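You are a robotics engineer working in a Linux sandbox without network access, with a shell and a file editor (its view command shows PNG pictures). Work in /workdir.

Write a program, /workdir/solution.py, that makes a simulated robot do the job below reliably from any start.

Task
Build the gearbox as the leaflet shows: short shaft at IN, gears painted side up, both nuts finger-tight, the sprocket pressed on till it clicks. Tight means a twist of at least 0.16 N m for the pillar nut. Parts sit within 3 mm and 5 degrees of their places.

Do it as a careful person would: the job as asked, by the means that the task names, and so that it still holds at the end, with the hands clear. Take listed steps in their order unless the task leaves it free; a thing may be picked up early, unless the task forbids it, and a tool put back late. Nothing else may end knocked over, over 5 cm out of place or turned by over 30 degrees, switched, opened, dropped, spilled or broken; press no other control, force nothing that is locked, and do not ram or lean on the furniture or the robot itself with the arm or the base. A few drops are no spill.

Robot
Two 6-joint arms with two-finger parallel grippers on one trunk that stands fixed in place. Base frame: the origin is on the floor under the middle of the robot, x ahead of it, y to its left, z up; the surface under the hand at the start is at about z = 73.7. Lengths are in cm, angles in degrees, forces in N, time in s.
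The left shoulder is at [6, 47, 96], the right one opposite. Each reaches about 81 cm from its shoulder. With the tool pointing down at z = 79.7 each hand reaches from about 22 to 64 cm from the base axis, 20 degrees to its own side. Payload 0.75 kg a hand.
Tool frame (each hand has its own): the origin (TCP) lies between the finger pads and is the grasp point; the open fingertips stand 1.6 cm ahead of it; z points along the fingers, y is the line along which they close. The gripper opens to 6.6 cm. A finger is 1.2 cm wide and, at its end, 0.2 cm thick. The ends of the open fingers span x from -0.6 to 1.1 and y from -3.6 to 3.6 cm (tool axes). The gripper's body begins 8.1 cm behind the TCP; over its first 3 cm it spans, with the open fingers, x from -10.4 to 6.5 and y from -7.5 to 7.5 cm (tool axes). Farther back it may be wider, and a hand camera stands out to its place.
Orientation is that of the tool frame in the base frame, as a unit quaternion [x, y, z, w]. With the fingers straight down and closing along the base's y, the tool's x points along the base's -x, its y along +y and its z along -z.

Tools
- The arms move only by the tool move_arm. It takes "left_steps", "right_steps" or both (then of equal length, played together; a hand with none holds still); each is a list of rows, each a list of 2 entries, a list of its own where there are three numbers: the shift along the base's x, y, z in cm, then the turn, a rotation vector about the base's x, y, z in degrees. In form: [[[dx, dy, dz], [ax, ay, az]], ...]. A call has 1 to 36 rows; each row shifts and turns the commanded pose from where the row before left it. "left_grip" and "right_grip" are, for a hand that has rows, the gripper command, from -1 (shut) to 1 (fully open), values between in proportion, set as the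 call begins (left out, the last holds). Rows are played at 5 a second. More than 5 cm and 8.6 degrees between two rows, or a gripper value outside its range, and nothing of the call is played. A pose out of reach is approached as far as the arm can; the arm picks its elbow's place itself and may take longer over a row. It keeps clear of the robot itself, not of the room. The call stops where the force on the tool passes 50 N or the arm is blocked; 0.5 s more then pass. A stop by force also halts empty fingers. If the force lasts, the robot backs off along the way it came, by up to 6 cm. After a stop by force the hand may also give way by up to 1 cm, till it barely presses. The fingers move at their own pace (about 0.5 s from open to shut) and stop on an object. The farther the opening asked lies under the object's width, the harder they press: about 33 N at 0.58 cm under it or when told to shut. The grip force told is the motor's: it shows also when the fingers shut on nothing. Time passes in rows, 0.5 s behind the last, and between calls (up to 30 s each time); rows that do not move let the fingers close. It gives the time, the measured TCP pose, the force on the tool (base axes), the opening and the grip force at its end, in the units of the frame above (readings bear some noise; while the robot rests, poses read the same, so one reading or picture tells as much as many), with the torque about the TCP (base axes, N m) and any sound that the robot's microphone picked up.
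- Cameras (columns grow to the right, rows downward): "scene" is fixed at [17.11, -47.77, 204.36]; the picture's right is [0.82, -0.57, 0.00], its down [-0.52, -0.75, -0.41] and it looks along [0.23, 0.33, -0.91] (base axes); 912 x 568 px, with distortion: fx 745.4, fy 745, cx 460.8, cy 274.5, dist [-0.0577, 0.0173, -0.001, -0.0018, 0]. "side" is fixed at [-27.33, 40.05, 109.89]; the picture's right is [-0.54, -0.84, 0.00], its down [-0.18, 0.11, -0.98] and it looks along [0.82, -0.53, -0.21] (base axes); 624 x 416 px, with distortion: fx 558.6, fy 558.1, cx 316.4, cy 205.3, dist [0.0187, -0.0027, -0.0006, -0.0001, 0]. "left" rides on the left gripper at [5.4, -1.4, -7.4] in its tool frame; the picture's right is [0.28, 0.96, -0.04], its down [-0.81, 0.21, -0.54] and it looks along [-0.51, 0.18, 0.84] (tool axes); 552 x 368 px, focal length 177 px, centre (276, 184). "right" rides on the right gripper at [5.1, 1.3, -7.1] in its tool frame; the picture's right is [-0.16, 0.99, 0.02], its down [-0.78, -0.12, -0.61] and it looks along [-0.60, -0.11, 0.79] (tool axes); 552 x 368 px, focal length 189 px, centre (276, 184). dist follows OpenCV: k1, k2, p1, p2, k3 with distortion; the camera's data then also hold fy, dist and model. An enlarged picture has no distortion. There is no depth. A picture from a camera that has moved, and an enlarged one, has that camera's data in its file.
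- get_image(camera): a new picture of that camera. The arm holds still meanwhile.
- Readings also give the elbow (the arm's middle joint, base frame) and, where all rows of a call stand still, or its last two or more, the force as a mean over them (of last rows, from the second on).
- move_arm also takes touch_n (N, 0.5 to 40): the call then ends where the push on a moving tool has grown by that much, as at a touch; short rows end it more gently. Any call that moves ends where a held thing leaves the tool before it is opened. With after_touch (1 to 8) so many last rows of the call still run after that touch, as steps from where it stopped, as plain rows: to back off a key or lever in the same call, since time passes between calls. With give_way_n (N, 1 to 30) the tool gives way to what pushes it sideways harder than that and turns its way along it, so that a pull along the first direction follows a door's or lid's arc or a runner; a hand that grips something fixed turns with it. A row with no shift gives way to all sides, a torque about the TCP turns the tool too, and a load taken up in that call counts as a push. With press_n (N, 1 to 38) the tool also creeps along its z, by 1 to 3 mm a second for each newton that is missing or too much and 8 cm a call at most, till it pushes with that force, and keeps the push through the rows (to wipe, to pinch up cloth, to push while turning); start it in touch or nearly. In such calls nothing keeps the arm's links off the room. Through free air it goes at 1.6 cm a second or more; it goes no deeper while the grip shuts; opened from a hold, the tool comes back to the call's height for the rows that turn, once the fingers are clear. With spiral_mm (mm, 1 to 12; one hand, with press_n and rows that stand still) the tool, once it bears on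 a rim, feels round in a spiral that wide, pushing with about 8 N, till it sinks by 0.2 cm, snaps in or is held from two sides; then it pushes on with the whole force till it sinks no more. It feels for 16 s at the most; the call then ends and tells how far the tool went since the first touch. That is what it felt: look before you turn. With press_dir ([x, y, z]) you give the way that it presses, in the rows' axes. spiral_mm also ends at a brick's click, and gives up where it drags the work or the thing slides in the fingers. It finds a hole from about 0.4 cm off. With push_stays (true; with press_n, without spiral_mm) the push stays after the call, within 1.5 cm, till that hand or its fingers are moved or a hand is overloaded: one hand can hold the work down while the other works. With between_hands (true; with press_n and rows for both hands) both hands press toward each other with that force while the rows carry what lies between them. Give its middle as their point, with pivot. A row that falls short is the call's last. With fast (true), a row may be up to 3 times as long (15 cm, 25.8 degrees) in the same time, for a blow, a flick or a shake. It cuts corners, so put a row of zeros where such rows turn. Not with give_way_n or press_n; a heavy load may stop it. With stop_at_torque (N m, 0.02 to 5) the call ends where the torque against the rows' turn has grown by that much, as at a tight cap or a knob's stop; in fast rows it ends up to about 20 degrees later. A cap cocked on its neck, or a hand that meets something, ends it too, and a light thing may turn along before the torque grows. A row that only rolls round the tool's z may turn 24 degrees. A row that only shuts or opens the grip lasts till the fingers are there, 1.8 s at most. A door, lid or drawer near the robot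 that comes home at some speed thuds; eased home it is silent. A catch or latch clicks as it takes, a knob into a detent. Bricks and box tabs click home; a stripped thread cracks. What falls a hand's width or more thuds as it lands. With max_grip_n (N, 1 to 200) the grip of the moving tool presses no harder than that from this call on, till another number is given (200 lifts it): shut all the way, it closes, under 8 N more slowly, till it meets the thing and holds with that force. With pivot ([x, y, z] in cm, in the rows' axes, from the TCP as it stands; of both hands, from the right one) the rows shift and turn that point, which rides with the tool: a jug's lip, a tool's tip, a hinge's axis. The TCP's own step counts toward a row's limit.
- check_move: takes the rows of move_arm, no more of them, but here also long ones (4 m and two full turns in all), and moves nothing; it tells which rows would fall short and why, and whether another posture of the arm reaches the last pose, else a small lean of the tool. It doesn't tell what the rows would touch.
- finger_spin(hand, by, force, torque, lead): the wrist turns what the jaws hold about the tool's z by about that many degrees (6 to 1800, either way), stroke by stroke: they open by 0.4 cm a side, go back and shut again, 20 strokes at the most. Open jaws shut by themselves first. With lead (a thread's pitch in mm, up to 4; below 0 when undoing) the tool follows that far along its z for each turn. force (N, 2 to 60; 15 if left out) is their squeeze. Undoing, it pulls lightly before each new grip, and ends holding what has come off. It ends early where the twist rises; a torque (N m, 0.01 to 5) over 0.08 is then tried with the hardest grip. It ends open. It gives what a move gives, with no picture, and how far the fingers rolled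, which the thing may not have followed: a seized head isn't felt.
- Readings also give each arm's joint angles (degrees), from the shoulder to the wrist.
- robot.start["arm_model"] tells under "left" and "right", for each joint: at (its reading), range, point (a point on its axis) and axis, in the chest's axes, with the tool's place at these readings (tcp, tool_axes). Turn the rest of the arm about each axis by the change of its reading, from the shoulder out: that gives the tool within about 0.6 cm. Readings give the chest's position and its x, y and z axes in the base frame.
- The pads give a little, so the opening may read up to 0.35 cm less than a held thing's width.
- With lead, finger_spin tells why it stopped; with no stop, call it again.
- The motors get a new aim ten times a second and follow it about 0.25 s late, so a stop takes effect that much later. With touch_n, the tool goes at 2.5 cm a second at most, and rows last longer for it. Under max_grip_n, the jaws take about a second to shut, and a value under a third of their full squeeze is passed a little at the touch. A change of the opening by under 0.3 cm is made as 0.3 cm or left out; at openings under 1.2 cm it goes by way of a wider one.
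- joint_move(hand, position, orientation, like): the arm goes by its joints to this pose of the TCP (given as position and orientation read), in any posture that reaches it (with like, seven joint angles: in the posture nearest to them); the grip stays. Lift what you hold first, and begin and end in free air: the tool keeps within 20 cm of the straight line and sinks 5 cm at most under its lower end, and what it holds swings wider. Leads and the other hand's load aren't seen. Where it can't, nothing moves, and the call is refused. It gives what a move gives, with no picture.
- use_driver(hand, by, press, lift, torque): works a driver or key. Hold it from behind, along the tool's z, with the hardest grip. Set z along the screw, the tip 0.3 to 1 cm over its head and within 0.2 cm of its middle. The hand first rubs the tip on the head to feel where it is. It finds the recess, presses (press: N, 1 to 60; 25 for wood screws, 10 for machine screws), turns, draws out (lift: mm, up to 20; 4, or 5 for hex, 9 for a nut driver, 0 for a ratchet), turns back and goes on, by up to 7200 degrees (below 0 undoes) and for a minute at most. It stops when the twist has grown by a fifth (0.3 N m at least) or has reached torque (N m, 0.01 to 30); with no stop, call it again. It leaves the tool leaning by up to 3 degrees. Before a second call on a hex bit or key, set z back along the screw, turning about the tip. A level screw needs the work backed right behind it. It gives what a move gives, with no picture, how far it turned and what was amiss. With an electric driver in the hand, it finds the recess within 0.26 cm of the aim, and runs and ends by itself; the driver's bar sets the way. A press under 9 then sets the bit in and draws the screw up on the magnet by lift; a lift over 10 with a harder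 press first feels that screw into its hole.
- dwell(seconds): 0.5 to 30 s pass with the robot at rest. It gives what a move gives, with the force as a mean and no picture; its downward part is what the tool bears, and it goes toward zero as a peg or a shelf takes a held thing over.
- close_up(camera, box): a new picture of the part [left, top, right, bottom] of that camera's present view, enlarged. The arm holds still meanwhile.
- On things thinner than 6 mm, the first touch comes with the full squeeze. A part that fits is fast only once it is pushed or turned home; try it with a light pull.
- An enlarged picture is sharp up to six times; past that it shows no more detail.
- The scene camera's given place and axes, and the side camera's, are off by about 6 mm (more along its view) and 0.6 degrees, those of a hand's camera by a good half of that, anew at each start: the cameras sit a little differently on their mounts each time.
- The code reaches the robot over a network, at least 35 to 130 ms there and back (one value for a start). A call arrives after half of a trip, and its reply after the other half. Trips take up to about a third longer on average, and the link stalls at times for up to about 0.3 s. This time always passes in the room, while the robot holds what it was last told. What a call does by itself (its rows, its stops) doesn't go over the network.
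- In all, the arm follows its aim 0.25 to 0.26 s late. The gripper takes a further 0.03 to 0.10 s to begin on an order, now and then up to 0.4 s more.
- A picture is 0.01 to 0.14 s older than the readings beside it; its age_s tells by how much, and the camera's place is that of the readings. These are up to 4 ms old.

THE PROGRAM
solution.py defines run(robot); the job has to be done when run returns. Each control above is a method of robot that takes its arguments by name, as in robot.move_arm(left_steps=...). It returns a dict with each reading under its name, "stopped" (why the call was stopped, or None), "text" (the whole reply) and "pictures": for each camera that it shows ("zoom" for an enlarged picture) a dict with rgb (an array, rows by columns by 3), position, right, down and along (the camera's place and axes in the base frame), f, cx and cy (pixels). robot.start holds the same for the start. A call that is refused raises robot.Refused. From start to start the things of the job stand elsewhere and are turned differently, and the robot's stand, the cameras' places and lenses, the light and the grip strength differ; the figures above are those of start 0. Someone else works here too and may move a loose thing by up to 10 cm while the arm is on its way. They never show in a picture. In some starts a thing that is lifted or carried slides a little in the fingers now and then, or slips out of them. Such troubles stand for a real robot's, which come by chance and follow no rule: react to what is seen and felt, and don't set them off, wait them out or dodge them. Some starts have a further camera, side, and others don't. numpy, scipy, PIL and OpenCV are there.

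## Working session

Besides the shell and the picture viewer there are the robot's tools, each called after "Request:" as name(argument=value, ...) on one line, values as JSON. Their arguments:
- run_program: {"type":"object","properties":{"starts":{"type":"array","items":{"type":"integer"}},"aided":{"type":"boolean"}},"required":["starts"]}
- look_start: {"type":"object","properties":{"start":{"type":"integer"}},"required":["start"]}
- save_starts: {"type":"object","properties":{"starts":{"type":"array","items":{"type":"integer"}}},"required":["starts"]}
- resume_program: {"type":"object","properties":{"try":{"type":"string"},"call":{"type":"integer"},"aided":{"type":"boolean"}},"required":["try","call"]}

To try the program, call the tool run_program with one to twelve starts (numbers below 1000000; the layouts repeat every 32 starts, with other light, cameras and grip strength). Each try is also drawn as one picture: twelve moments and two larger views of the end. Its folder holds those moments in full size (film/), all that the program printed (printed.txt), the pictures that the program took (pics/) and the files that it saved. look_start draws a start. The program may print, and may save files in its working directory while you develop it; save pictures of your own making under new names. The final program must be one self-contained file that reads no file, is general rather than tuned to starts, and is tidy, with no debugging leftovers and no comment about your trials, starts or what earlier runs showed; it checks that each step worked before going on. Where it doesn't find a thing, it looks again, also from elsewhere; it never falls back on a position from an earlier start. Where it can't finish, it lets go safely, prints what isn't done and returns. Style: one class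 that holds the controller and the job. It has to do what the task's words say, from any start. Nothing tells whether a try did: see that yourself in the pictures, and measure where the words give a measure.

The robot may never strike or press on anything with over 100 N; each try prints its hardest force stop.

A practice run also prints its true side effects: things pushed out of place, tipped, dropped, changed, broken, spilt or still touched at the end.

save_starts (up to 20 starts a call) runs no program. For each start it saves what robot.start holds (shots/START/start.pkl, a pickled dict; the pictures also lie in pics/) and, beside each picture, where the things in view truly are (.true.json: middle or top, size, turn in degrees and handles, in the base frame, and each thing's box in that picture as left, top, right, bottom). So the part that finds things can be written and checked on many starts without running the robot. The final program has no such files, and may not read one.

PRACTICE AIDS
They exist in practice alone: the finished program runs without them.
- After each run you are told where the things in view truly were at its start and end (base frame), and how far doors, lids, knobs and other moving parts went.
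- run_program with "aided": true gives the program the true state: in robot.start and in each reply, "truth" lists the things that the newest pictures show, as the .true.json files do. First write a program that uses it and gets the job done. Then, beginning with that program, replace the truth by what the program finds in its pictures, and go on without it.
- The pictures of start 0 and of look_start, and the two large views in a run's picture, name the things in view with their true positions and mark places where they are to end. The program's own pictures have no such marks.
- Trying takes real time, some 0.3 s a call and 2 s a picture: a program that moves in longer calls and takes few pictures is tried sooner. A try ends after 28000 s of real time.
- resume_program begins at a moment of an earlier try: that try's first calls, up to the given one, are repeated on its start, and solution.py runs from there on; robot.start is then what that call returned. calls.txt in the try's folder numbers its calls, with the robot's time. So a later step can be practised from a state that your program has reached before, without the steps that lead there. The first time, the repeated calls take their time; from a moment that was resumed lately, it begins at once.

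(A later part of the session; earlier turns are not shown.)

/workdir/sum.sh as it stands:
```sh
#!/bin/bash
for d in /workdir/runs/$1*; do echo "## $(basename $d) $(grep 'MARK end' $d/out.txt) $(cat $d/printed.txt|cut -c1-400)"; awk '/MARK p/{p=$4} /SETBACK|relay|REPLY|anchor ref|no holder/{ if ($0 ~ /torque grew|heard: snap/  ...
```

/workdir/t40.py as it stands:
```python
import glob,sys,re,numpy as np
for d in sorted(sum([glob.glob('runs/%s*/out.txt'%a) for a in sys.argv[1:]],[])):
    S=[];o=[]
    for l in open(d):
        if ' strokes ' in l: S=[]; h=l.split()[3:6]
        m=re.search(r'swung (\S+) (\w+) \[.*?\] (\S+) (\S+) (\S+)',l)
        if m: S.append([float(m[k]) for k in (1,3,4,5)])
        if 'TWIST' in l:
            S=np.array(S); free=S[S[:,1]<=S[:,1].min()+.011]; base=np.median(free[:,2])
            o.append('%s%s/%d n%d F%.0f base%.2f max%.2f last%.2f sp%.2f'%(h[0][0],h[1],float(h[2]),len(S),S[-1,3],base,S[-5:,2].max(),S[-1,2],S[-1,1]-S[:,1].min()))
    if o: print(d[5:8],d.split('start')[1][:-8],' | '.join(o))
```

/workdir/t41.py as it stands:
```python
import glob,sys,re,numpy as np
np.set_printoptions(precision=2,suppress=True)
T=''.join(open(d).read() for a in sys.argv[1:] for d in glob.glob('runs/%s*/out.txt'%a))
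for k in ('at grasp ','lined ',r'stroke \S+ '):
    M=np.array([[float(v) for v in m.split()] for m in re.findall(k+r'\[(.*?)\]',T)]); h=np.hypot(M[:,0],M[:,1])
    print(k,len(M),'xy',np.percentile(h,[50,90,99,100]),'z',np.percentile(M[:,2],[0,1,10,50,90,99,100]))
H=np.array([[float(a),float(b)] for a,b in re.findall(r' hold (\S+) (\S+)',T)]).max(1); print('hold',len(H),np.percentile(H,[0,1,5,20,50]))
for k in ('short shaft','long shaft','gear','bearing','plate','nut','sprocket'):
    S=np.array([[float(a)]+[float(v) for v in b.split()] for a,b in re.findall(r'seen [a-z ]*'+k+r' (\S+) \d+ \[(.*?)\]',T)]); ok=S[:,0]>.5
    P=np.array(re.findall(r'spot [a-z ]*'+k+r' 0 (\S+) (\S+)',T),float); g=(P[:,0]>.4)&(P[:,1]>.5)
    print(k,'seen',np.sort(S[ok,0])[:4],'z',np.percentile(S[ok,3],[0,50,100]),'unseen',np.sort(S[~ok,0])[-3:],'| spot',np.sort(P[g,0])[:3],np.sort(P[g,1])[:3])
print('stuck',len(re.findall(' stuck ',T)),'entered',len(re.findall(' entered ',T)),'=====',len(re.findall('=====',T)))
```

Request:
run_program(starts=[33,34,36,38,39,40,43,44,45,46], aided=true)

```text
start 33: the program ran to its end; ended at 1275 s after 701 calls; force stops 0; side effects: none; picture: runs/029_start33/film.png
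truly, at the start (base frame, cm): short shaft middle [58.9, -5.4, 78.9], turned -103.0 degrees; long shaft middle [60.2, 0.0, 79.7], turned -103.0 degrees; small red gear middle [29.6, -34.4, 75.0], turned -79.0 degrees; large red gear middle [58.5, -15.9, 75.0], turned -126.0 degrees; large yellow gear middle [29.2, -23.4, 75.0], turned 9.0 degrees; small yellow gear middle [44.5, -34.3, 75.0], turned -21.0 degrees; small blue gear middle [51.4, -4.1, 75.0], turned -89.0 degrees; large blue gear middle [39.1, -19.8, 75.0], turned 12.0 degrees; ball bearing middle [45.3, 1.7, 74.9], turned -35.0 degrees; ball bearing middle [49.6, -41.6, 74.9], turned 169.0 degrees; bearing plate middle [34.1, -9.5, 74.9], turned -101.0 degrees; pillar nut middle [49.7, 5.6, 75.0], turned -33.0 degrees; pillar nut middle [33.3, 8.0, 75.0], turned -66.0 degrees; chain sprocket middle [56.5, -28.6, 75.0], turned -111.0 degrees; tappet bucket middle [34.5, -50.1, 75.5], turned -161.0 degrees; tappet bucket middle [39.6, -57.3, 75.5], turned -64.0 degrees
truly, at the end (base frame, cm): short shaft middle [49.0, -17.1, 79.5], turned -73.0 degrees; long shaft middle [48.0, -21.2, 80.2], turned -55.0 degrees; small red gear middle [49.0, -17.1, 78.4], turned -175.0 degrees; large red gear middle [48.0, -21.2, 78.4], turned -37.0 degrees; large yellow gear middle [49.0, -17.1, 79.8], turned -51.0 degrees; small yellow gear middle [48.0, -21.2, 79.8], turned -47.0 degrees; small blue gear middle [48.9, -17.1, 81.2], turned -5.0 degrees; large blue gear middle [48.1, -21.2, 81.2], turned 136.0 degrees; ball bearing middle [48.0, -21.2, 82.6], turned -20.0 degrees; ball bearing middle [49.0, -17.1, 82.6], turned 147.0 degrees; bearing plate middle [48.5, -19.1, 83.2], turned -103.0 degrees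; pillar nut middle [46.9, -26.3, 84.4], turned 16.0 degrees; pillar nut middle [50.2, -12.0, 84.4], turned -64.0 degrees; chain sprocket middle [48.0, -21.2, 84.6], turned -82.0 degrees; oil pipe middle [25.0, -54.3, 77.8], turned -103.0 degrees; tappet bucket middle [34.5, -50.1, 75.5], turned -161.0 degrees

start 34: the program ran to its end; ended at 1369 s after 745 calls; force stops 0; side effects: none; picture: runs/029_start34/film.png
truly, at the start (base frame, cm): short shaft middle [49.7, 33.7, 77.6], turned -80.0 degrees; long shaft middle [50.6, 28.5, 78.4], turned -80.0 degrees; small red gear middle [26.1, 31.2, 73.9], turned -24.0 degrees; large red gear middle [39.1, 2.8, 73.9], turned -129.0 degrees; large yellow gear middle [41.1, 27.3, 73.9], turned 151.0 degrees; small yellow gear middle [30.5, -12.6, 73.9], turned -47.0 degrees; small blue gear middle [39.5, 34.7, 73.9], turned 142.0 degrees; large blue gear middle [43.1, -3.8, 73.9], turned 14.0 degrees; ball bearing middle [58.4, -11.7, 73.8], turned -168.0 degrees; ball bearing middle [41.9, -10.8, 73.8], turned 133.0 degrees; bearing plate middle [28.4, 21.6, 73.8], turned 69.0 degrees; pillar nut middle [47.9, -14.9, 73.9], turned 54.0 degrees; pillar nut middle [55.2, 17.1, 73.9], turned -106.0 degrees; chain sprocket middle [52.9, -3.1, 73.9], turned -114.0 degrees; oil pipe middle [38.2, -29.8, 76.6], turned -80.0 degrees; tappet bucket middle [49.7, -19.4, 74.5], turned -22.0 degrees
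truly, at the end (base frame, cm): short shaft middle [46.0, 13.7, 78.2], turned -70.0 degrees; long shaft middle [46.7, 9.7, 79.0], turned -80.0 degrees; small red gear middle [46.0, 13.7, 77.2], turned 107.0 degrees; large red gear middle [46.7, 9.7, 77.2], turned 141.0 degrees; large yellow gear middle [46.0, 13.7, 78.6], turned 171.0 degrees; small yellow gear middle [46.7, 9.7, 78.6], turned -37.0 degrees; small blue gear middle [46.0, 13.7, 79.9], turned 173.0 degrees; large blue gear middle [46.7, 9.7, 79.9], turned -41.0 degrees; ball bearing middle [46.6, 9.7, 81.2], turned -99.0 degrees; ball bearing middle [46.0, 13.7, 81.2], turned 120.0 degrees; bearing plate middle [46.3, 11.7, 81.8], turned 100.0 degrees; pillar nut middle [47.5, 4.7, 83.0], turned -160.0 degrees; pillar nut middle [45.1, 18.6, 83.0], turned -19.0 degrees; chain sprocket middle [46.7, 9.7, 83.2], turned -99.0 degrees; camshaft middle [40.5, -48.9, 76.8], turned -80.0 degrees; oil pipe middle [38.2, -29.8, 76.6], turned -80.0 degrees

start 36: the program ran to its end; ended at 1290 s after 719 calls; force stops 0; side effects: none; picture: runs/029_start36/film.png
truly, at the start (base frame, cm): short shaft middle [56.0, 12.3, 79.0], turned -95.0 degrees; long shaft middle [56.4, 17.7, 79.8], turned -95.0 degrees; small red gear middle [47.8, -29.3, 75.2], turned -111.0 degrees; large red gear middle [36.3, -6.8, 75.2], turned 52.0 degrees; large yellow gear middle [36.8, 17.1, 75.2], turned -125.0 degrees; small yellow gear middle [33.3, -20.4, 75.2], turned -98.0 degrees; small blue gear middle [55.5, -14.5, 75.2], turned -46.0 degrees; large blue gear middle [39.2, 10.3, 75.2], turned -116.0 degrees; ball bearing middle [30.4, 20.1, 75.2], turned 138.0 degrees; ball bearing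 middle [43.9, 15.8, 75.2], turned -108.0 degrees; bearing plate middle [32.1, 5.4, 75.1], turned -96.0 degrees; pillar nut middle [43.5, -15.6, 75.2], turned 91.0 degrees; pillar nut middle [49.1, 9.8, 75.2], turned -152.0 degrees; chain sprocket middle [56.4, -5.9, 75.3], turned -169.0 degrees; tappet bucket middle [41.6, -34.3, 75.9], turned -39.0 degrees; oil pipe middle [29.6, -41.1, 77.9], turned -95.0 degrees
truly, at the end (base frame, cm): short shaft middle [47.9, -0.8, 79.6], turned -89.0 degrees; long shaft middle [47.6, -4.9, 80.4], turned -94.0 degrees; small red gear middle [47.9, -0.9, 78.6], turned -171.0 degrees; large red gear middle [47.6, -4.9, 78.6], turned 47.0 degrees; large yellow gear middle [47.9, -0.8, 80.0], turned -100.0 degrees; small yellow gear middle [47.6, -4.9, 80.0], turned -153.0 degrees; small blue gear middle [47.9, -0.8, 81.3], turned -51.0 degrees; large blue gear middle [47.6, -4.9, 81.3], turned -86.0 degrees; ball bearing middle [47.9, -0.8, 82.7], turned -153.0 degrees; ball bearing middle [47.6, -4.9, 82.7], turned -71.0 degrees; bearing plate middle [47.8, -2.8, 83.2], turned -95.0 degrees; pillar nut middle [47.2, -10.0, 84.4], turned 52.0 degrees; pillar nut middle [48.3, 4.2, 84.4], turned -155.0 degrees; chain sprocket middle [47.6, -4.9, 84.6], turned -144.0 degrees; oil pipe middle [29.6, -41.1, 77.9], turned -95.0 degrees; tappet bucket middle [37.5, -45.2, 75.9], turned -121.0 degrees

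start 38: the program ran to its end; ended at 1593 s after 841 calls; force stops 0; side effects: none; picture: runs/029_start38/film.png
truly, at the start (base frame, cm): short shaft middle [52.3, 19.3, 79.3], turned -78.0 degrees; long shaft middle [51.3, 24.5, 80.1], turned -78.0 degrees; small red gear middle [38.7, 20.1, 75.6], turned 117.0 degrees; large red gear middle [55.4, -26.6, 75.6], turned -92.0 degrees; large yellow gear middle [61.6, -20.7, 75.6], turned 66.0 degrees; small yellow gear middle [33.6, 9.6, 75.6], turned 21.0 degrees; small blue gear middle [54.5, 13.1, 75.6], turned -99.0 degrees; large blue gear middle [53.0, -17.3, 75.6], turned -162.0 degrees; ball bearing middle [33.9, 26.8, 75.5], turned 108.0 degrees; ball bearing middle [43.2, -21.9, 75.5], turned 58.0 degrees; bearing plate middle [33.9, 1.9, 75.5], turned -10.0 degrees; pillar nut middle [40.3, -11.2, 75.6], turned -74.0 degrees; pillar nut middle [27.9, 19.9, 75.6], turned 153.0 degrees; chain sprocket middle [56.8, -10.6, 75.6], turned 87.0 degrees; oil pipe middle [42.0, -39.4, 78.2], turned -78.0 degrees; tappet bucket middle [47.0, -33.8, 76.3], turned -116.0 degrees
truly, at the end (base frame, cm): short shaft middle [48.3, 4.3, 79.9], turned -85.0 degrees; long shaft middle [49.1, 0.4, 80.7], turned -66.0 degrees; small red gear middle [48.3, 4.4, 78.9], turned 158.0 degrees; large red gear middle [49.1, 0.4, 78.9], turned 28.0 degrees; large yellow gear middle [48.3, 4.3, 80.3], turned 157.0 degrees; small yellow gear middle [49.1, 0.4, 80.3], turned 72.0 degrees; small blue gear middle [48.3, 4.4, 81.6], turned -134.0 degrees; large blue gear middle [49.1, 0.4, 81.6], turned -157.0 degrees; ball bearing middle [48.3, 4.3, 82.9], turned 168.0 degrees; ball bearing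 middle [49.1, 0.4, 82.9], turned -8.0 degrees; bearing plate middle [48.7, 2.4, 83.4], turned -78.0 degrees; pillar nut middle [50.1, -4.5, 84.7], turned -4.0 degrees; pillar nut middle [47.3, 9.3, 84.7], turned -15.0 degrees; chain sprocket middle [49.1, 0.4, 84.9], turned 90.0 degrees; oil pipe middle [42.0, -39.4, 78.2], turned -78.0 degrees; camshaft middle [44.9, -58.3, 78.4], turned -78.0 degrees

start 39: the program ran to its end; ended at 1498 s after 802 calls; force stops 0; side effects: none; picture: runs/029_start39/film.png
truly, at the start (base frame, cm): short shaft middle [54.0, 19.5, 79.2], turned -89.0 degrees; long shaft middle [53.8, 25.0, 80.0], turned -89.0 degrees; small red gear middle [31.5, 27.1, 75.3], turned 23.0 degrees; large red gear middle [38.1, 22.8, 75.3], turned 37.0 degrees; large yellow gear middle [45.9, 23.6, 75.3], turned -111.0 degrees; small yellow gear middle [37.3, -12.9, 75.3], turned -32.0 degrees; small blue gear middle [30.3, 15.5, 75.3], turned -133.0 degrees; large blue gear middle [39.0, -7.0, 75.3], turned -96.0 degrees; ball bearing middle [55.4, -4.0, 75.2], turned -17.0 degrees; ball bearing middle [46.7, -19.4, 75.2], turned 119.0 degrees; bearing plate middle [32.9, 6.0, 75.2], turned -144.0 degrees; pillar nut middle [59.2, 27.3, 75.3], turned 131.0 degrees; pillar nut middle [30.7, -23.0, 75.3], turned -99.0 degrees; chain sprocket middle [49.9, -12.5, 75.3], turned 84.0 degrees; oil pipe middle [33.4, -36.3, 77.9], turned -89.0 degrees; tappet bucket middle [37.8, -33.1, 75.9], turned -56.0 degrees
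truly, at the end (base frame, cm): short shaft middle [47.3, 5.7, 79.8], turned -91.0 degrees; long shaft middle [47.4, 1.5, 80.6], turned -94.0 degrees; small red gear middle [47.3, 5.7, 78.7], turned 63.0 degrees; large red gear middle [47.5, 1.5, 78.7], turned 108.0 degrees; large yellow gear middle [47.3, 5.7, 80.1], turned -106.0 degrees; small yellow gear middle [47.4, 1.5, 80.1], turned -52.0 degrees; small blue gear middle [47.3, 5.7, 81.5], turned -78.0 degrees; large blue gear middle [47.4, 1.5, 81.5], turned -10.0 degrees; ball bearing middle [47.4, 1.5, 82.9], turned -12.0 degrees; ball bearing middle [47.3, 5.7, 82.9], turned -122.0 degrees; bearing plate middle [47.4, 3.6, 83.5], turned -88.0 degrees; pillar nut middle [47.2, 10.9, 84.8], turned -101.0 degrees; pillar nut middle [47.6, -3.8, 84.8], turned -51.0 degrees; chain sprocket middle [47.4, 1.5, 85.0], turned 58.0 degrees; oil pipe middle [33.4, -36.3, 77.9], turned -89.0 degrees; camshaft middle [32.9, -55.5, 78.0], turned -89.0 degrees

start 40: the program ran to its end; ended at 1853 s after 1023 calls; force stops 0; side effects: none; picture: runs/029_start40/film.png
truly, at the start (base frame, cm): short shaft middle [61.9, 11.2, 78.3], turned -101.0 degrees; long shaft middle [60.9, 5.9, 79.1], turned -101.0 degrees; small red gear middle [48.1, 15.0, 74.6], turned 153.0 degrees; large red gear middle [41.4, -15.6, 74.6], turned -138.0 degrees; large yellow gear middle [34.3, -33.0, 74.6], turned -97.0 degrees; small yellow gear middle [43.3, -24.9, 74.6], turned -107.0 degrees; small blue gear middle [45.5, 10.1, 74.6], turned 174.0 degrees; large blue gear middle [47.1, -36.0, 74.6], turned -60.0 degrees; ball bearing middle [50.6, -46.4, 74.5], turned 145.0 degrees; ball bearing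 middle [55.2, 13.7, 74.5], turned -110.0 degrees; bearing plate middle [36.5, 7.4, 74.5], turned -114.0 degrees; pillar nut middle [51.6, 4.3, 74.6], turned -60.0 degrees; pillar nut middle [40.1, 21.4, 74.6], turned -88.0 degrees; chain sprocket middle [38.4, -22.0, 74.6], turned -80.0 degrees; gearbox leaflet middle [66.8, -22.7, 87.3], turned -104.0 degrees; oil pipe middle [28.8, -44.3, 77.4], turned -101.0 degrees
truly, at the end (base frame, cm): short shaft middle [51.4, -6.3, 78.9], turned -72.0 degrees; long shaft middle [50.6, -10.3, 79.7], turned -105.0 degrees; small red gear middle [51.4, -6.3, 77.9], turned 97.0 degrees; large red gear middle [50.7, -10.3, 77.9], turned -9.0 degrees; large yellow gear middle [51.4, -6.3, 79.3], turned -162.0 degrees; small yellow gear middle [50.6, -10.3, 79.3], turned -113.0 degrees; small blue gear middle [51.4, -6.3, 80.6], turned -172.0 degrees; large blue gear middle [50.7, -10.3, 80.6], turned 99.0 degrees; ball bearing middle [50.6, -10.3, 81.9], turned -90.0 degrees; ball bearing middle [51.4, -6.3, 81.9], turned -70.0 degrees; bearing plate middle [51.0, -8.2, 82.4], turned -101.0 degrees; pillar nut middle [49.7, -15.2, 83.7], turned -152.0 degrees; pillar nut middle [52.3, -1.3, 83.7], turned -78.0 degrees; chain sprocket middle [50.6, -10.2, 83.9], turned -119.0 degrees; oil pipe middle [28.8, -44.3, 77.4], turned -101.0 degrees; tappet bucket middle [34.2, -44.7, 75.3], turned -101.0 degrees

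start 43: the program ran to its end; ended at 1490 s after 774 calls; force stops 0; side effects: none; picture: runs/029_start43/film.png
truly, at the start (base frame, cm): short shaft middle [46.1, 30.2, 78.8], turned -77.0 degrees; long shaft middle [47.3, 25.1, 79.5], turned -77.0 degrees; small red gear middle [32.4, 15.1, 75.1], turned -53.0 degrees; large red gear middle [34.5, -11.9, 75.1], turned 66.0 degrees; large yellow gear middle [35.4, 26.2, 75.1], turned -168.0 degrees; small yellow gear middle [42.2, 21.6, 75.1], turned 134.0 degrees; small blue gear middle [49.6, -5.5, 75.1], turned -129.0 degrees; large blue gear middle [27.9, -6.2, 75.1], turned 34.0 degrees; ball bearing middle [25.5, 27.2, 75.0], turned 171.0 degrees; ball bearing middle [50.0, -19.5, 75.0], turned -105.0 degrees; bearing plate middle [27.0, 10.6, 75.0], turned -67.0 degrees; pillar nut middle [42.9, -10.2, 75.1], turned -121.0 degrees; pillar nut middle [35.4, 7.0, 75.1], turned 44.0 degrees; chain sprocket middle [52.8, -10.7, 75.1], turned -7.0 degrees; tappet bucket middle [40.6, -27.6, 75.9], turned -39.0 degrees; oil pipe middle [38.1, -33.8, 77.5], turned -77.0 degrees
truly, at the end (base frame, cm): short shaft middle [43.5, 10.0, 79.3], turned -117.0 degrees; long shaft middle [44.4, 6.2, 80.1], turned -84.0 degrees; small red gear middle [43.6, 10.0, 78.4], turned 27.0 degrees; large red gear middle [44.4, 6.2, 78.4], turned 52.0 degrees; large yellow gear middle [43.5, 10.0, 79.7], turned -120.0 degrees; small blue gear middle [43.5, 10.0, 81.0], turned -119.0 degrees; large blue gear middle [44.4, 6.1, 81.0], turned 58.0 degrees; ball bearing middle [43.5, 10.0, 82.3], turned -116.0 degrees; ball bearing middle [44.4, 6.2, 82.3], turned 5.0 degrees; bearing plate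 middle [43.9, 8.1, 82.8], turned 103.0 degrees; pillar nut middle [45.5, 1.3, 84.0], turned 14.0 degrees; pillar nut middle [42.4, 14.9, 84.0], turned 47.0 degrees; chain sprocket middle [44.4, 6.2, 84.2], turned 2.0 degrees; camshaft middle [41.4, -52.6, 77.7], turned -77.0 degrees; oil pipe middle [38.1, -33.8, 77.5], turned -77.0 degrees; orange plug lead middle [39.3, 57.6, 74.8]

start 44: the program ran to its end; ended at 1310 s after 699 calls; force stops 0; side effects: none; picture: runs/029_start44/film.png
truly, at the start (base frame, cm): short shaft middle [47.4, 36.5, 78.2], turned -83.0 degrees; long shaft middle [48.1, 31.3, 78.9], turned -83.0 degrees; small red gear middle [26.2, 4.1, 74.5], turned -88.0 degrees; large red gear middle [33.5, 4.0, 74.5], turned -54.0 degrees; large yellow gear middle [36.0, -16.2, 74.5], turned -147.0 degrees; small yellow gear middle [29.4, -4.5, 74.5], turned -20.0 degrees; small blue gear middle [34.9, 12.1, 74.5], turned -102.0 degrees; large blue gear middle [31.9, 24.3, 74.5], turned 161.0 degrees; ball bearing middle [48.8, 23.9, 74.4], turned 34.0 degrees; ball bearing middle [53.7, -12.7, 74.4], turned -159.0 degrees; bearing plate middle [25.4, 25.3, 74.4], turned -91.0 degrees; pillar nut middle [50.3, -7.3, 74.5], turned -88.0 degrees; pillar nut middle [52.6, 7.7, 74.5], turned 65.0 degrees; chain sprocket middle [35.2, 36.5, 74.5], turned -129.0 degrees; oil pipe middle [33.4, -26.5, 77.1], turned -83.0 degrees; tappet bucket middle [46.0, -22.5, 75.2], turned -98.0 degrees
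truly, at the end (base frame, cm): short shaft middle [42.9, 16.6, 78.7], turned -138.0 degrees; long shaft middle [43.4, 12.7, 79.5], turned -82.0 degrees; small red gear middle [42.9, 16.7, 77.8], turned -28.0 degrees; large red gear middle [43.4, 12.8, 77.8], turned -53.0 degrees; large yellow gear middle [42.9, 16.6, 79.1], turned -163.0 degrees; small yellow gear middle [43.4, 12.7, 79.1], turned 5.0 degrees; small blue gear middle [42.9, 16.6, 80.4], turned 128.0 degrees; large blue gear middle [43.4, 12.7, 80.4], turned -163.0 degrees; ball bearing middle [42.9, 16.6, 81.7], turned 59.0 degrees; ball bearing middle [43.4, 12.7, 81.7], turned -91.0 degrees; bearing plate middle [43.2, 14.7, 82.2], turned -82.0 degrees; pillar nut middle [44.1, 7.8, 83.4], turned -179.0 degrees; pillar nut middle [42.3, 21.6, 83.4], turned -69.0 degrees; chain sprocket middle [43.4, 12.7, 83.6], turned -87.0 degrees; camshaft middle [34.9, -45.5, 77.1], turned -83.0 degrees; oil pipe middle [33.4, -26.5, 77.1], turned -83.0 degrees

start 45: the program ran to its end; ended at 1179 s after 659 calls; force stops 0; side effects: none; picture: runs/029_start45/film.png
truly, at the start (base frame, cm): short shaft middle [55.7, 8.2, 78.1], turned -96.0 degrees; long shaft middle [55.2, 2.7, 78.9], turned -96.0 degrees; small red gear middle [55.6, -40.2, 74.2], turned -18.0 degrees; large red gear middle [29.3, -26.7, 74.2], turned 147.0 degrees; large yellow gear middle [35.7, -18.7, 74.2], turned 34.0 degrees; small yellow gear middle [45.2, 13.3, 74.2], turned 139.0 degrees; small blue gear middle [58.9, -18.0, 74.2], turned 60.0 degrees; large blue gear middle [42.2, -26.8, 74.2], turned 60.0 degrees; ball bearing middle [47.6, -32.7, 74.2], turned -43.0 degrees; ball bearing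 middle [36.6, 16.1, 74.2], turned 61.0 degrees; bearing plate middle [29.5, -3.7, 74.1], turned -104.0 degrees; pillar nut middle [43.9, 4.9, 74.2], turned -144.0 degrees; pillar nut middle [33.4, 12.0, 74.2], turned 56.0 degrees; chain sprocket middle [55.2, -10.1, 74.3], turned -104.0 degrees; tappet bucket middle [40.2, -43.1, 74.8], turned -136.0 degrees; tappet bucket middle [46.4, -44.8, 74.8], turned -140.0 degrees
truly, at the end (base frame, cm): short shaft middle [46.9, -10.2, 78.7], turned -69.0 degrees; long shaft middle [46.4, -14.4, 79.5], turned -69.0 degrees; small red gear middle [46.8, -10.2, 77.7], turned -24.0 degrees; large red gear middle [46.4, -14.4, 77.7], turned 77.0 degrees; large yellow gear middle [46.8, -10.2, 79.1], turned 34.0 degrees; small yellow gear middle [46.4, -14.4, 79.1], turned 119.0 degrees; small blue gear middle [46.8, -10.2, 80.5], turned 95.0 degrees; large blue gear middle [46.5, -14.3, 80.5], turned 35.0 degrees; ball bearing middle [46.9, -10.2, 81.8], turned -68.0 degrees; ball bearing middle [46.4, -14.4, 81.8], turned 77.0 degrees; bearing plate middle [46.6, -12.3, 82.4], turned -96.0 degrees; pillar nut middle [45.9, -19.6, 83.7], turned -80.0 degrees; pillar nut middle [47.4, -5.0, 83.7], turned 105.0 degrees; chain sprocket middle [46.4, -14.3, 83.9], turned -105.0 degrees; oil pipe middle [27.8, -50.2, 77.1], turned -96.0 degrees; tappet bucket middle [40.2, -43.1, 74.8], turned -136.0 degrees

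start 46: the program ran to its end; ended at 1832 s after 1034 calls; force stops 0; side effects: none; picture: runs/029_start46/film.png
truly, at the start (base frame, cm): short shaft middle [63.6, 21.9, 78.7], turned -102.0 degrees; long shaft middle [62.4, 16.6, 79.5], turned -102.0 degrees; small red gear middle [52.6, 16.8, 74.9], turned -54.0 degrees; large red gear middle [44.7, -13.8, 74.9], turned 50.0 degrees; large yellow gear middle [49.7, -23.6, 74.9], turned -132.0 degrees; small yellow gear middle [59.2, -7.6, 74.9], turned -23.0 degrees; small blue gear middle [49.8, 25.0, 74.9], turned -107.0 degrees; large blue gear middle [30.6, -10.8, 74.9], turned 123.0 degrees; ball bearing middle [55.8, -30.1, 74.9], turned -77.0 degrees; ball bearing middle [42.3, -1.7, 74.9], turned -22.0 degrees; bearing plate middle [34.6, 6.3, 74.8], turned -108.0 degrees; pillar nut middle [36.3, 27.0, 74.9], turned 52.0 degrees; pillar nut middle [59.3, 4.7, 74.9], turned 33.0 degrees; chain sprocket middle [44.8, 10.1, 75.0], turned -118.0 degrees; oil pipe middle [29.2, -32.9, 77.7], turned -102.0 degrees; tappet bucket middle [38.3, -30.1, 75.6], turned -76.0 degrees
truly, at the end (base frame, cm): short shaft middle [52.7, 4.6, 79.3], turned -127.0 degrees; long shaft middle [51.8, 0.6, 80.1], turned -117.0 degrees; small red gear middle [52.7, 4.6, 78.3], turned -63.0 degrees; large red gear middle [51.8, 0.7, 78.3], turned 4.0 degrees; large yellow gear middle [52.7, 4.6, 79.7], turned -37.0 degrees; small yellow gear middle [51.8, 0.7, 79.7], turned -4.0 degrees; small blue gear middle [52.6, 4.6, 81.0], turned -103.0 degrees; large blue gear middle [51.8, 0.6, 81.0], turned 57.0 degrees; ball bearing middle [51.8, 0.7, 82.4], turned 42.0 degrees; ball bearing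 middle [52.6, 4.6, 82.4], turned -22.0 degrees; bearing plate middle [52.2, 2.7, 82.9], turned -102.0 degrees; pillar nut middle [53.8, 9.6, 84.2], turned 32.0 degrees; pillar nut middle [50.7, -4.4, 84.2], turned -135.0 degrees; chain sprocket middle [51.8, 0.6, 84.4], turned -96.0 degrees; oil pipe middle [29.2, -32.9, 77.7], turned -102.0 degrees; camshaft middle [24.2, -51.3, 77.6], turned -102.0 degrees
```

```bash
cd /workdir && ./sum.sh 029 2>&1 | head -120; python3 t40.py 029 2>&1 | tail -30; python3 t41.py 029 2>&1 | tail -40
```

```text
## 029_start33 701 p258 MARK end t=1275 
   p8 327 p147 SETBACK the bearing is not where it was
## 029_start34 745 p252 MARK end t=1368 
   p5 231 p112 REPLY stopped in row 8 (left hand): the held thing left the tool []
## 029_start36 719 p239 MARK end t=1289 
   p13 667 p220 relay sprocket right 17 0 9.8 [28.41 -1.49 74.57]
## 029_start38 841 p305 MARK end t=1593 
   p1 103 p60 REPLY stopped in row 7 (left hand): the held thing left the tool []
   p1 136 p79 REPLY stopped in row 7 (left hand): the held thing left the tool []
   p7 344 p170 SETBACK the large blue gear is not where it was
   p13 759 p271 REPLY stopped in row 5 (right hand): the held thing left the tool []
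## 029_start39 802 p258 MARK end t=1497 
   p7 279 p135 REPLY stopped in row 5 (right hand): the held thing left the tool []
## 029_start40 1023 p302 MARK end t=1852 
   p2 128 p69 relay small red gear left 30 0 1.0 [32.04 -4.9  73.84]
   p3 193 p93 REPLY stopped in row 20 (right hand): the held thing left the tool ['heard: thud']
   p3 220 p111 relay large red gear right 44 -118 10.7 [40.48 -0.43 77.7 ]
   p5 304 p145 SETBACK the small yellow gear is not where it was
   p10 512 p229 relay plate left 30 0 0.9 [33.13  0.98 73.93]
   p12 840 p263 relay nut left 30 0 1.2 [33.12  0.99 73.95]
## 029_start43 774 p275 MARK end t=1490 
   p4 197 p98 REPLY stopped in row 4 (left hand): the held thing left the tool []
   p8 351 p167 SETBACK the bearing is not where it was
## 029_start44 699 p258 MARK end t=1309 
   p9 320 p154 relay bearing right 17 0 2.2 [26.29  0.22 73.93]
   p9 347 p164 SETBACK the bearing is not where it was
## 029_start45 659 p226 MARK end t=1179 
   p5 213 p103 relay small yellow gear left 30 0 1.0 [36.21 -2.08 73.43]
## 029_start46 1034 p274 MARK end t=1831 
    71 p47 relay nut left -25 0 50.1 [30.88 -4.77 74.32]
    87 p49 SETBACK the fingers missed the nut
    108 p65 relay nut left 24 0 43.8 [30.88 -4.77 74.31]
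    118 p69 SETBACK the fingers don't get down beside the nut
    137 p85 relay nut left -25 0 67.0 [31.03 -4.87 74.1 ]
029 33 r0/300 n9 F33 base0.12 max0.66 last0.54 sp0.13 | r0/300 n10 F33 base-0.42 max0.62 last0.62 sp0.12
029 34 l0/300 n10 F33 base0.09 max0.51 last0.43 sp0.13 | l-12/120 n21 F33 base0.09 max0.51 last0.46 sp0.10
029 36 l-19/120 n19 F33 base0.08 max0.45 last0.43 sp0.11 | r0/300 n9 F33 base0.11 max0.47 last0.40 sp0.11
029 38 l0/300 n9 F33 base0.10 max0.40 last0.40 sp0.12 | r-32/120 n23 F32 base0.09 max0.40 last0.40 sp0.04
029 39 l0/300 n12 F33 base0.04 max0.45 last0.39 sp0.12 | r-12/120 n22 F33 base0.11 max0.51 last0.51 sp0.05
029 40 r-26/60 n45 F34 base0.09 max0.47 last0.38 sp0.10 | r0/300 n12 F33 base0.11 max0.48 last0.36 sp0.12
029 43 l0/300 n11 F33 base0.09 max0.51 last0.46 sp0.09 | l-19/120 n20 F33 base0.09 max0.48 last0.48 sp0.10
029 44 l0/300 n10 F30 base0.09 max0.39 last0.37 sp0.08 | l0/300 n10 F30 base0.10 max0.43 last0.42 sp0.11
029 45 r-12/120 n18 F33 base0.11 max0.40 last0.33 sp0.14 | r0/300 n9 F33 base0.09 max0.35 last0.30 sp0.10
029 46 l-19/120 n24 F33 base0.10 max0.44 last0.44 sp0.11 | r-19/60 n47 F33 base0.10 max0.50 last0.43 sp0.08
at grasp  156 xy [0.09 0.14 0.15 0.32] z [-0.2  -0.1  -0.08 -0.01  0.07  0.13  0.41]
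lined  140 xy [0.07 0.09 0.12 0.17] z [0.   0.06 0.19 0.34 0.49 0.55 0.55]
stroke \S+  299 xy [0.06 0.13 0.2  0.3 ] z [-0.3  -0.27 -0.14  0.    0.11  0.28  0.33]
hold 431 [0.55 0.59 0.66 0.78 0.88]
short shaft seen [0.82 0.89 0.9  0.9 ] z [-0.09 -0.04  0.  ] unseen [] | spot [0.58 0.61 0.61] [0.67 0.68 0.69]
long shaft seen [0.8  0.82 0.83 0.83] z [-0.05 -0.01  0.03] unseen [0.07 0.08] | spot [0.65 0.68 0.68] [0.65 0.68 0.77]
gear seen [0.9  0.92 0.93 0.94] z [-0.09 -0.04  0.02] unseen [0.13 0.23 0.24] | spot [0.73 0.89 0.9 ] [0.88 0.9  0.94]
bearing seen [0.8  0.83 0.83 0.84] z [0.   0.08 2.61] unseen [] | spot [0.93 0.93 0.95] [0.89 0.89 0.9 ]
plate seen [0.63 0.63 0.63 0.64] z [-0.23 -0.07 -0.01] unseen [] | spot [0.75 0.79 0.79] [0.62 0.65 0.65]
nut seen [0.57 0.64 0.69 0.72] z [-0.01  0.38  0.89] unseen [] | spot [0.87 0.87 0.91] [0.65 0.66 0.67]
sprocket seen [0.64 0.65 0.65 0.69] z [-0.01  0.03  0.17] unseen [0.13] | spot [0.52 0.58 0.61] [0.65 0.73 0.73]
stuck 35 entered 140 ===== 152
```

```bash
cd /workdir; ls; cat final.py
```

```text
build.py
cal.py
core.py
dev
dl.py
e1.py
e2.py
e3.py
e4.py
e5.py
e6.py
ed.py
explib.py
final.py
mont.py
pics
runs
shots
show.sh
solution.py
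src
start0
stats.py
sum.sh
t1.py
t10.py
t11.py
t12.py
t13.py
t14.py
t15.py
t16.py
t2.py
t20.py
t21.py
t22.py
t23.py
t24.py
t25.py
t26.py
t27.py
t28.py
t29.py
t3.py
t30.py
t31.py
t32.py
t33.py
t34.py
t35.py
t36.py
t37.py
t38.py
t39.py
t4.py
t40.py
t41.py
t42.py
t5.py
t6.py
t7.py
t8.py
t9.py
tmp
import glob,re,ast,sys
s=''.join(open(f).read() for f in sorted(glob.glob('/workdir/src/*.py')))
s=re.sub(r'^ *else:\n *self\.note\(.*\n','',s,flags=re.M); s=re.sub(r'^ *self\.note\(.*\n','',s,flags=re.M)
s=re.sub(r'    def (note|truly)\(.*\n +pass\n\n','',s); s=re.sub(r'\n{4,}','\n\n\n',s)
t=ast.parse(s); open('/workdir/solution.py','w').write(s)
for n,l in enumerate(s.split('\n')):
    if len(l)>120 or l!=l.rstrip(): print(len(l),l)
W=re.findall(r'\w+',s)
for n in ast.walk(t):
    if isinstance(n,ast.FunctionDef):
        if W.count(n.name)<2 and n.name not in('run','__init__'): print('unused',n.name)
        N=[x for x in ast.walk(n) if isinstance(x,ast.Name)]; u={x.id for x in N if isinstance(x.ctx,ast.Store)}|{a.arg for a in n.args.args}; u-={x.id for x in N if isinstance(x.ctx,ast.Load)}|{'_'}
        if u: print(n.name,'unused',u)
print([w for w in set(W) if w.isupper() and len(w)>2 and W.count(w)<2],len(s.split('\n')),'lines')
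```

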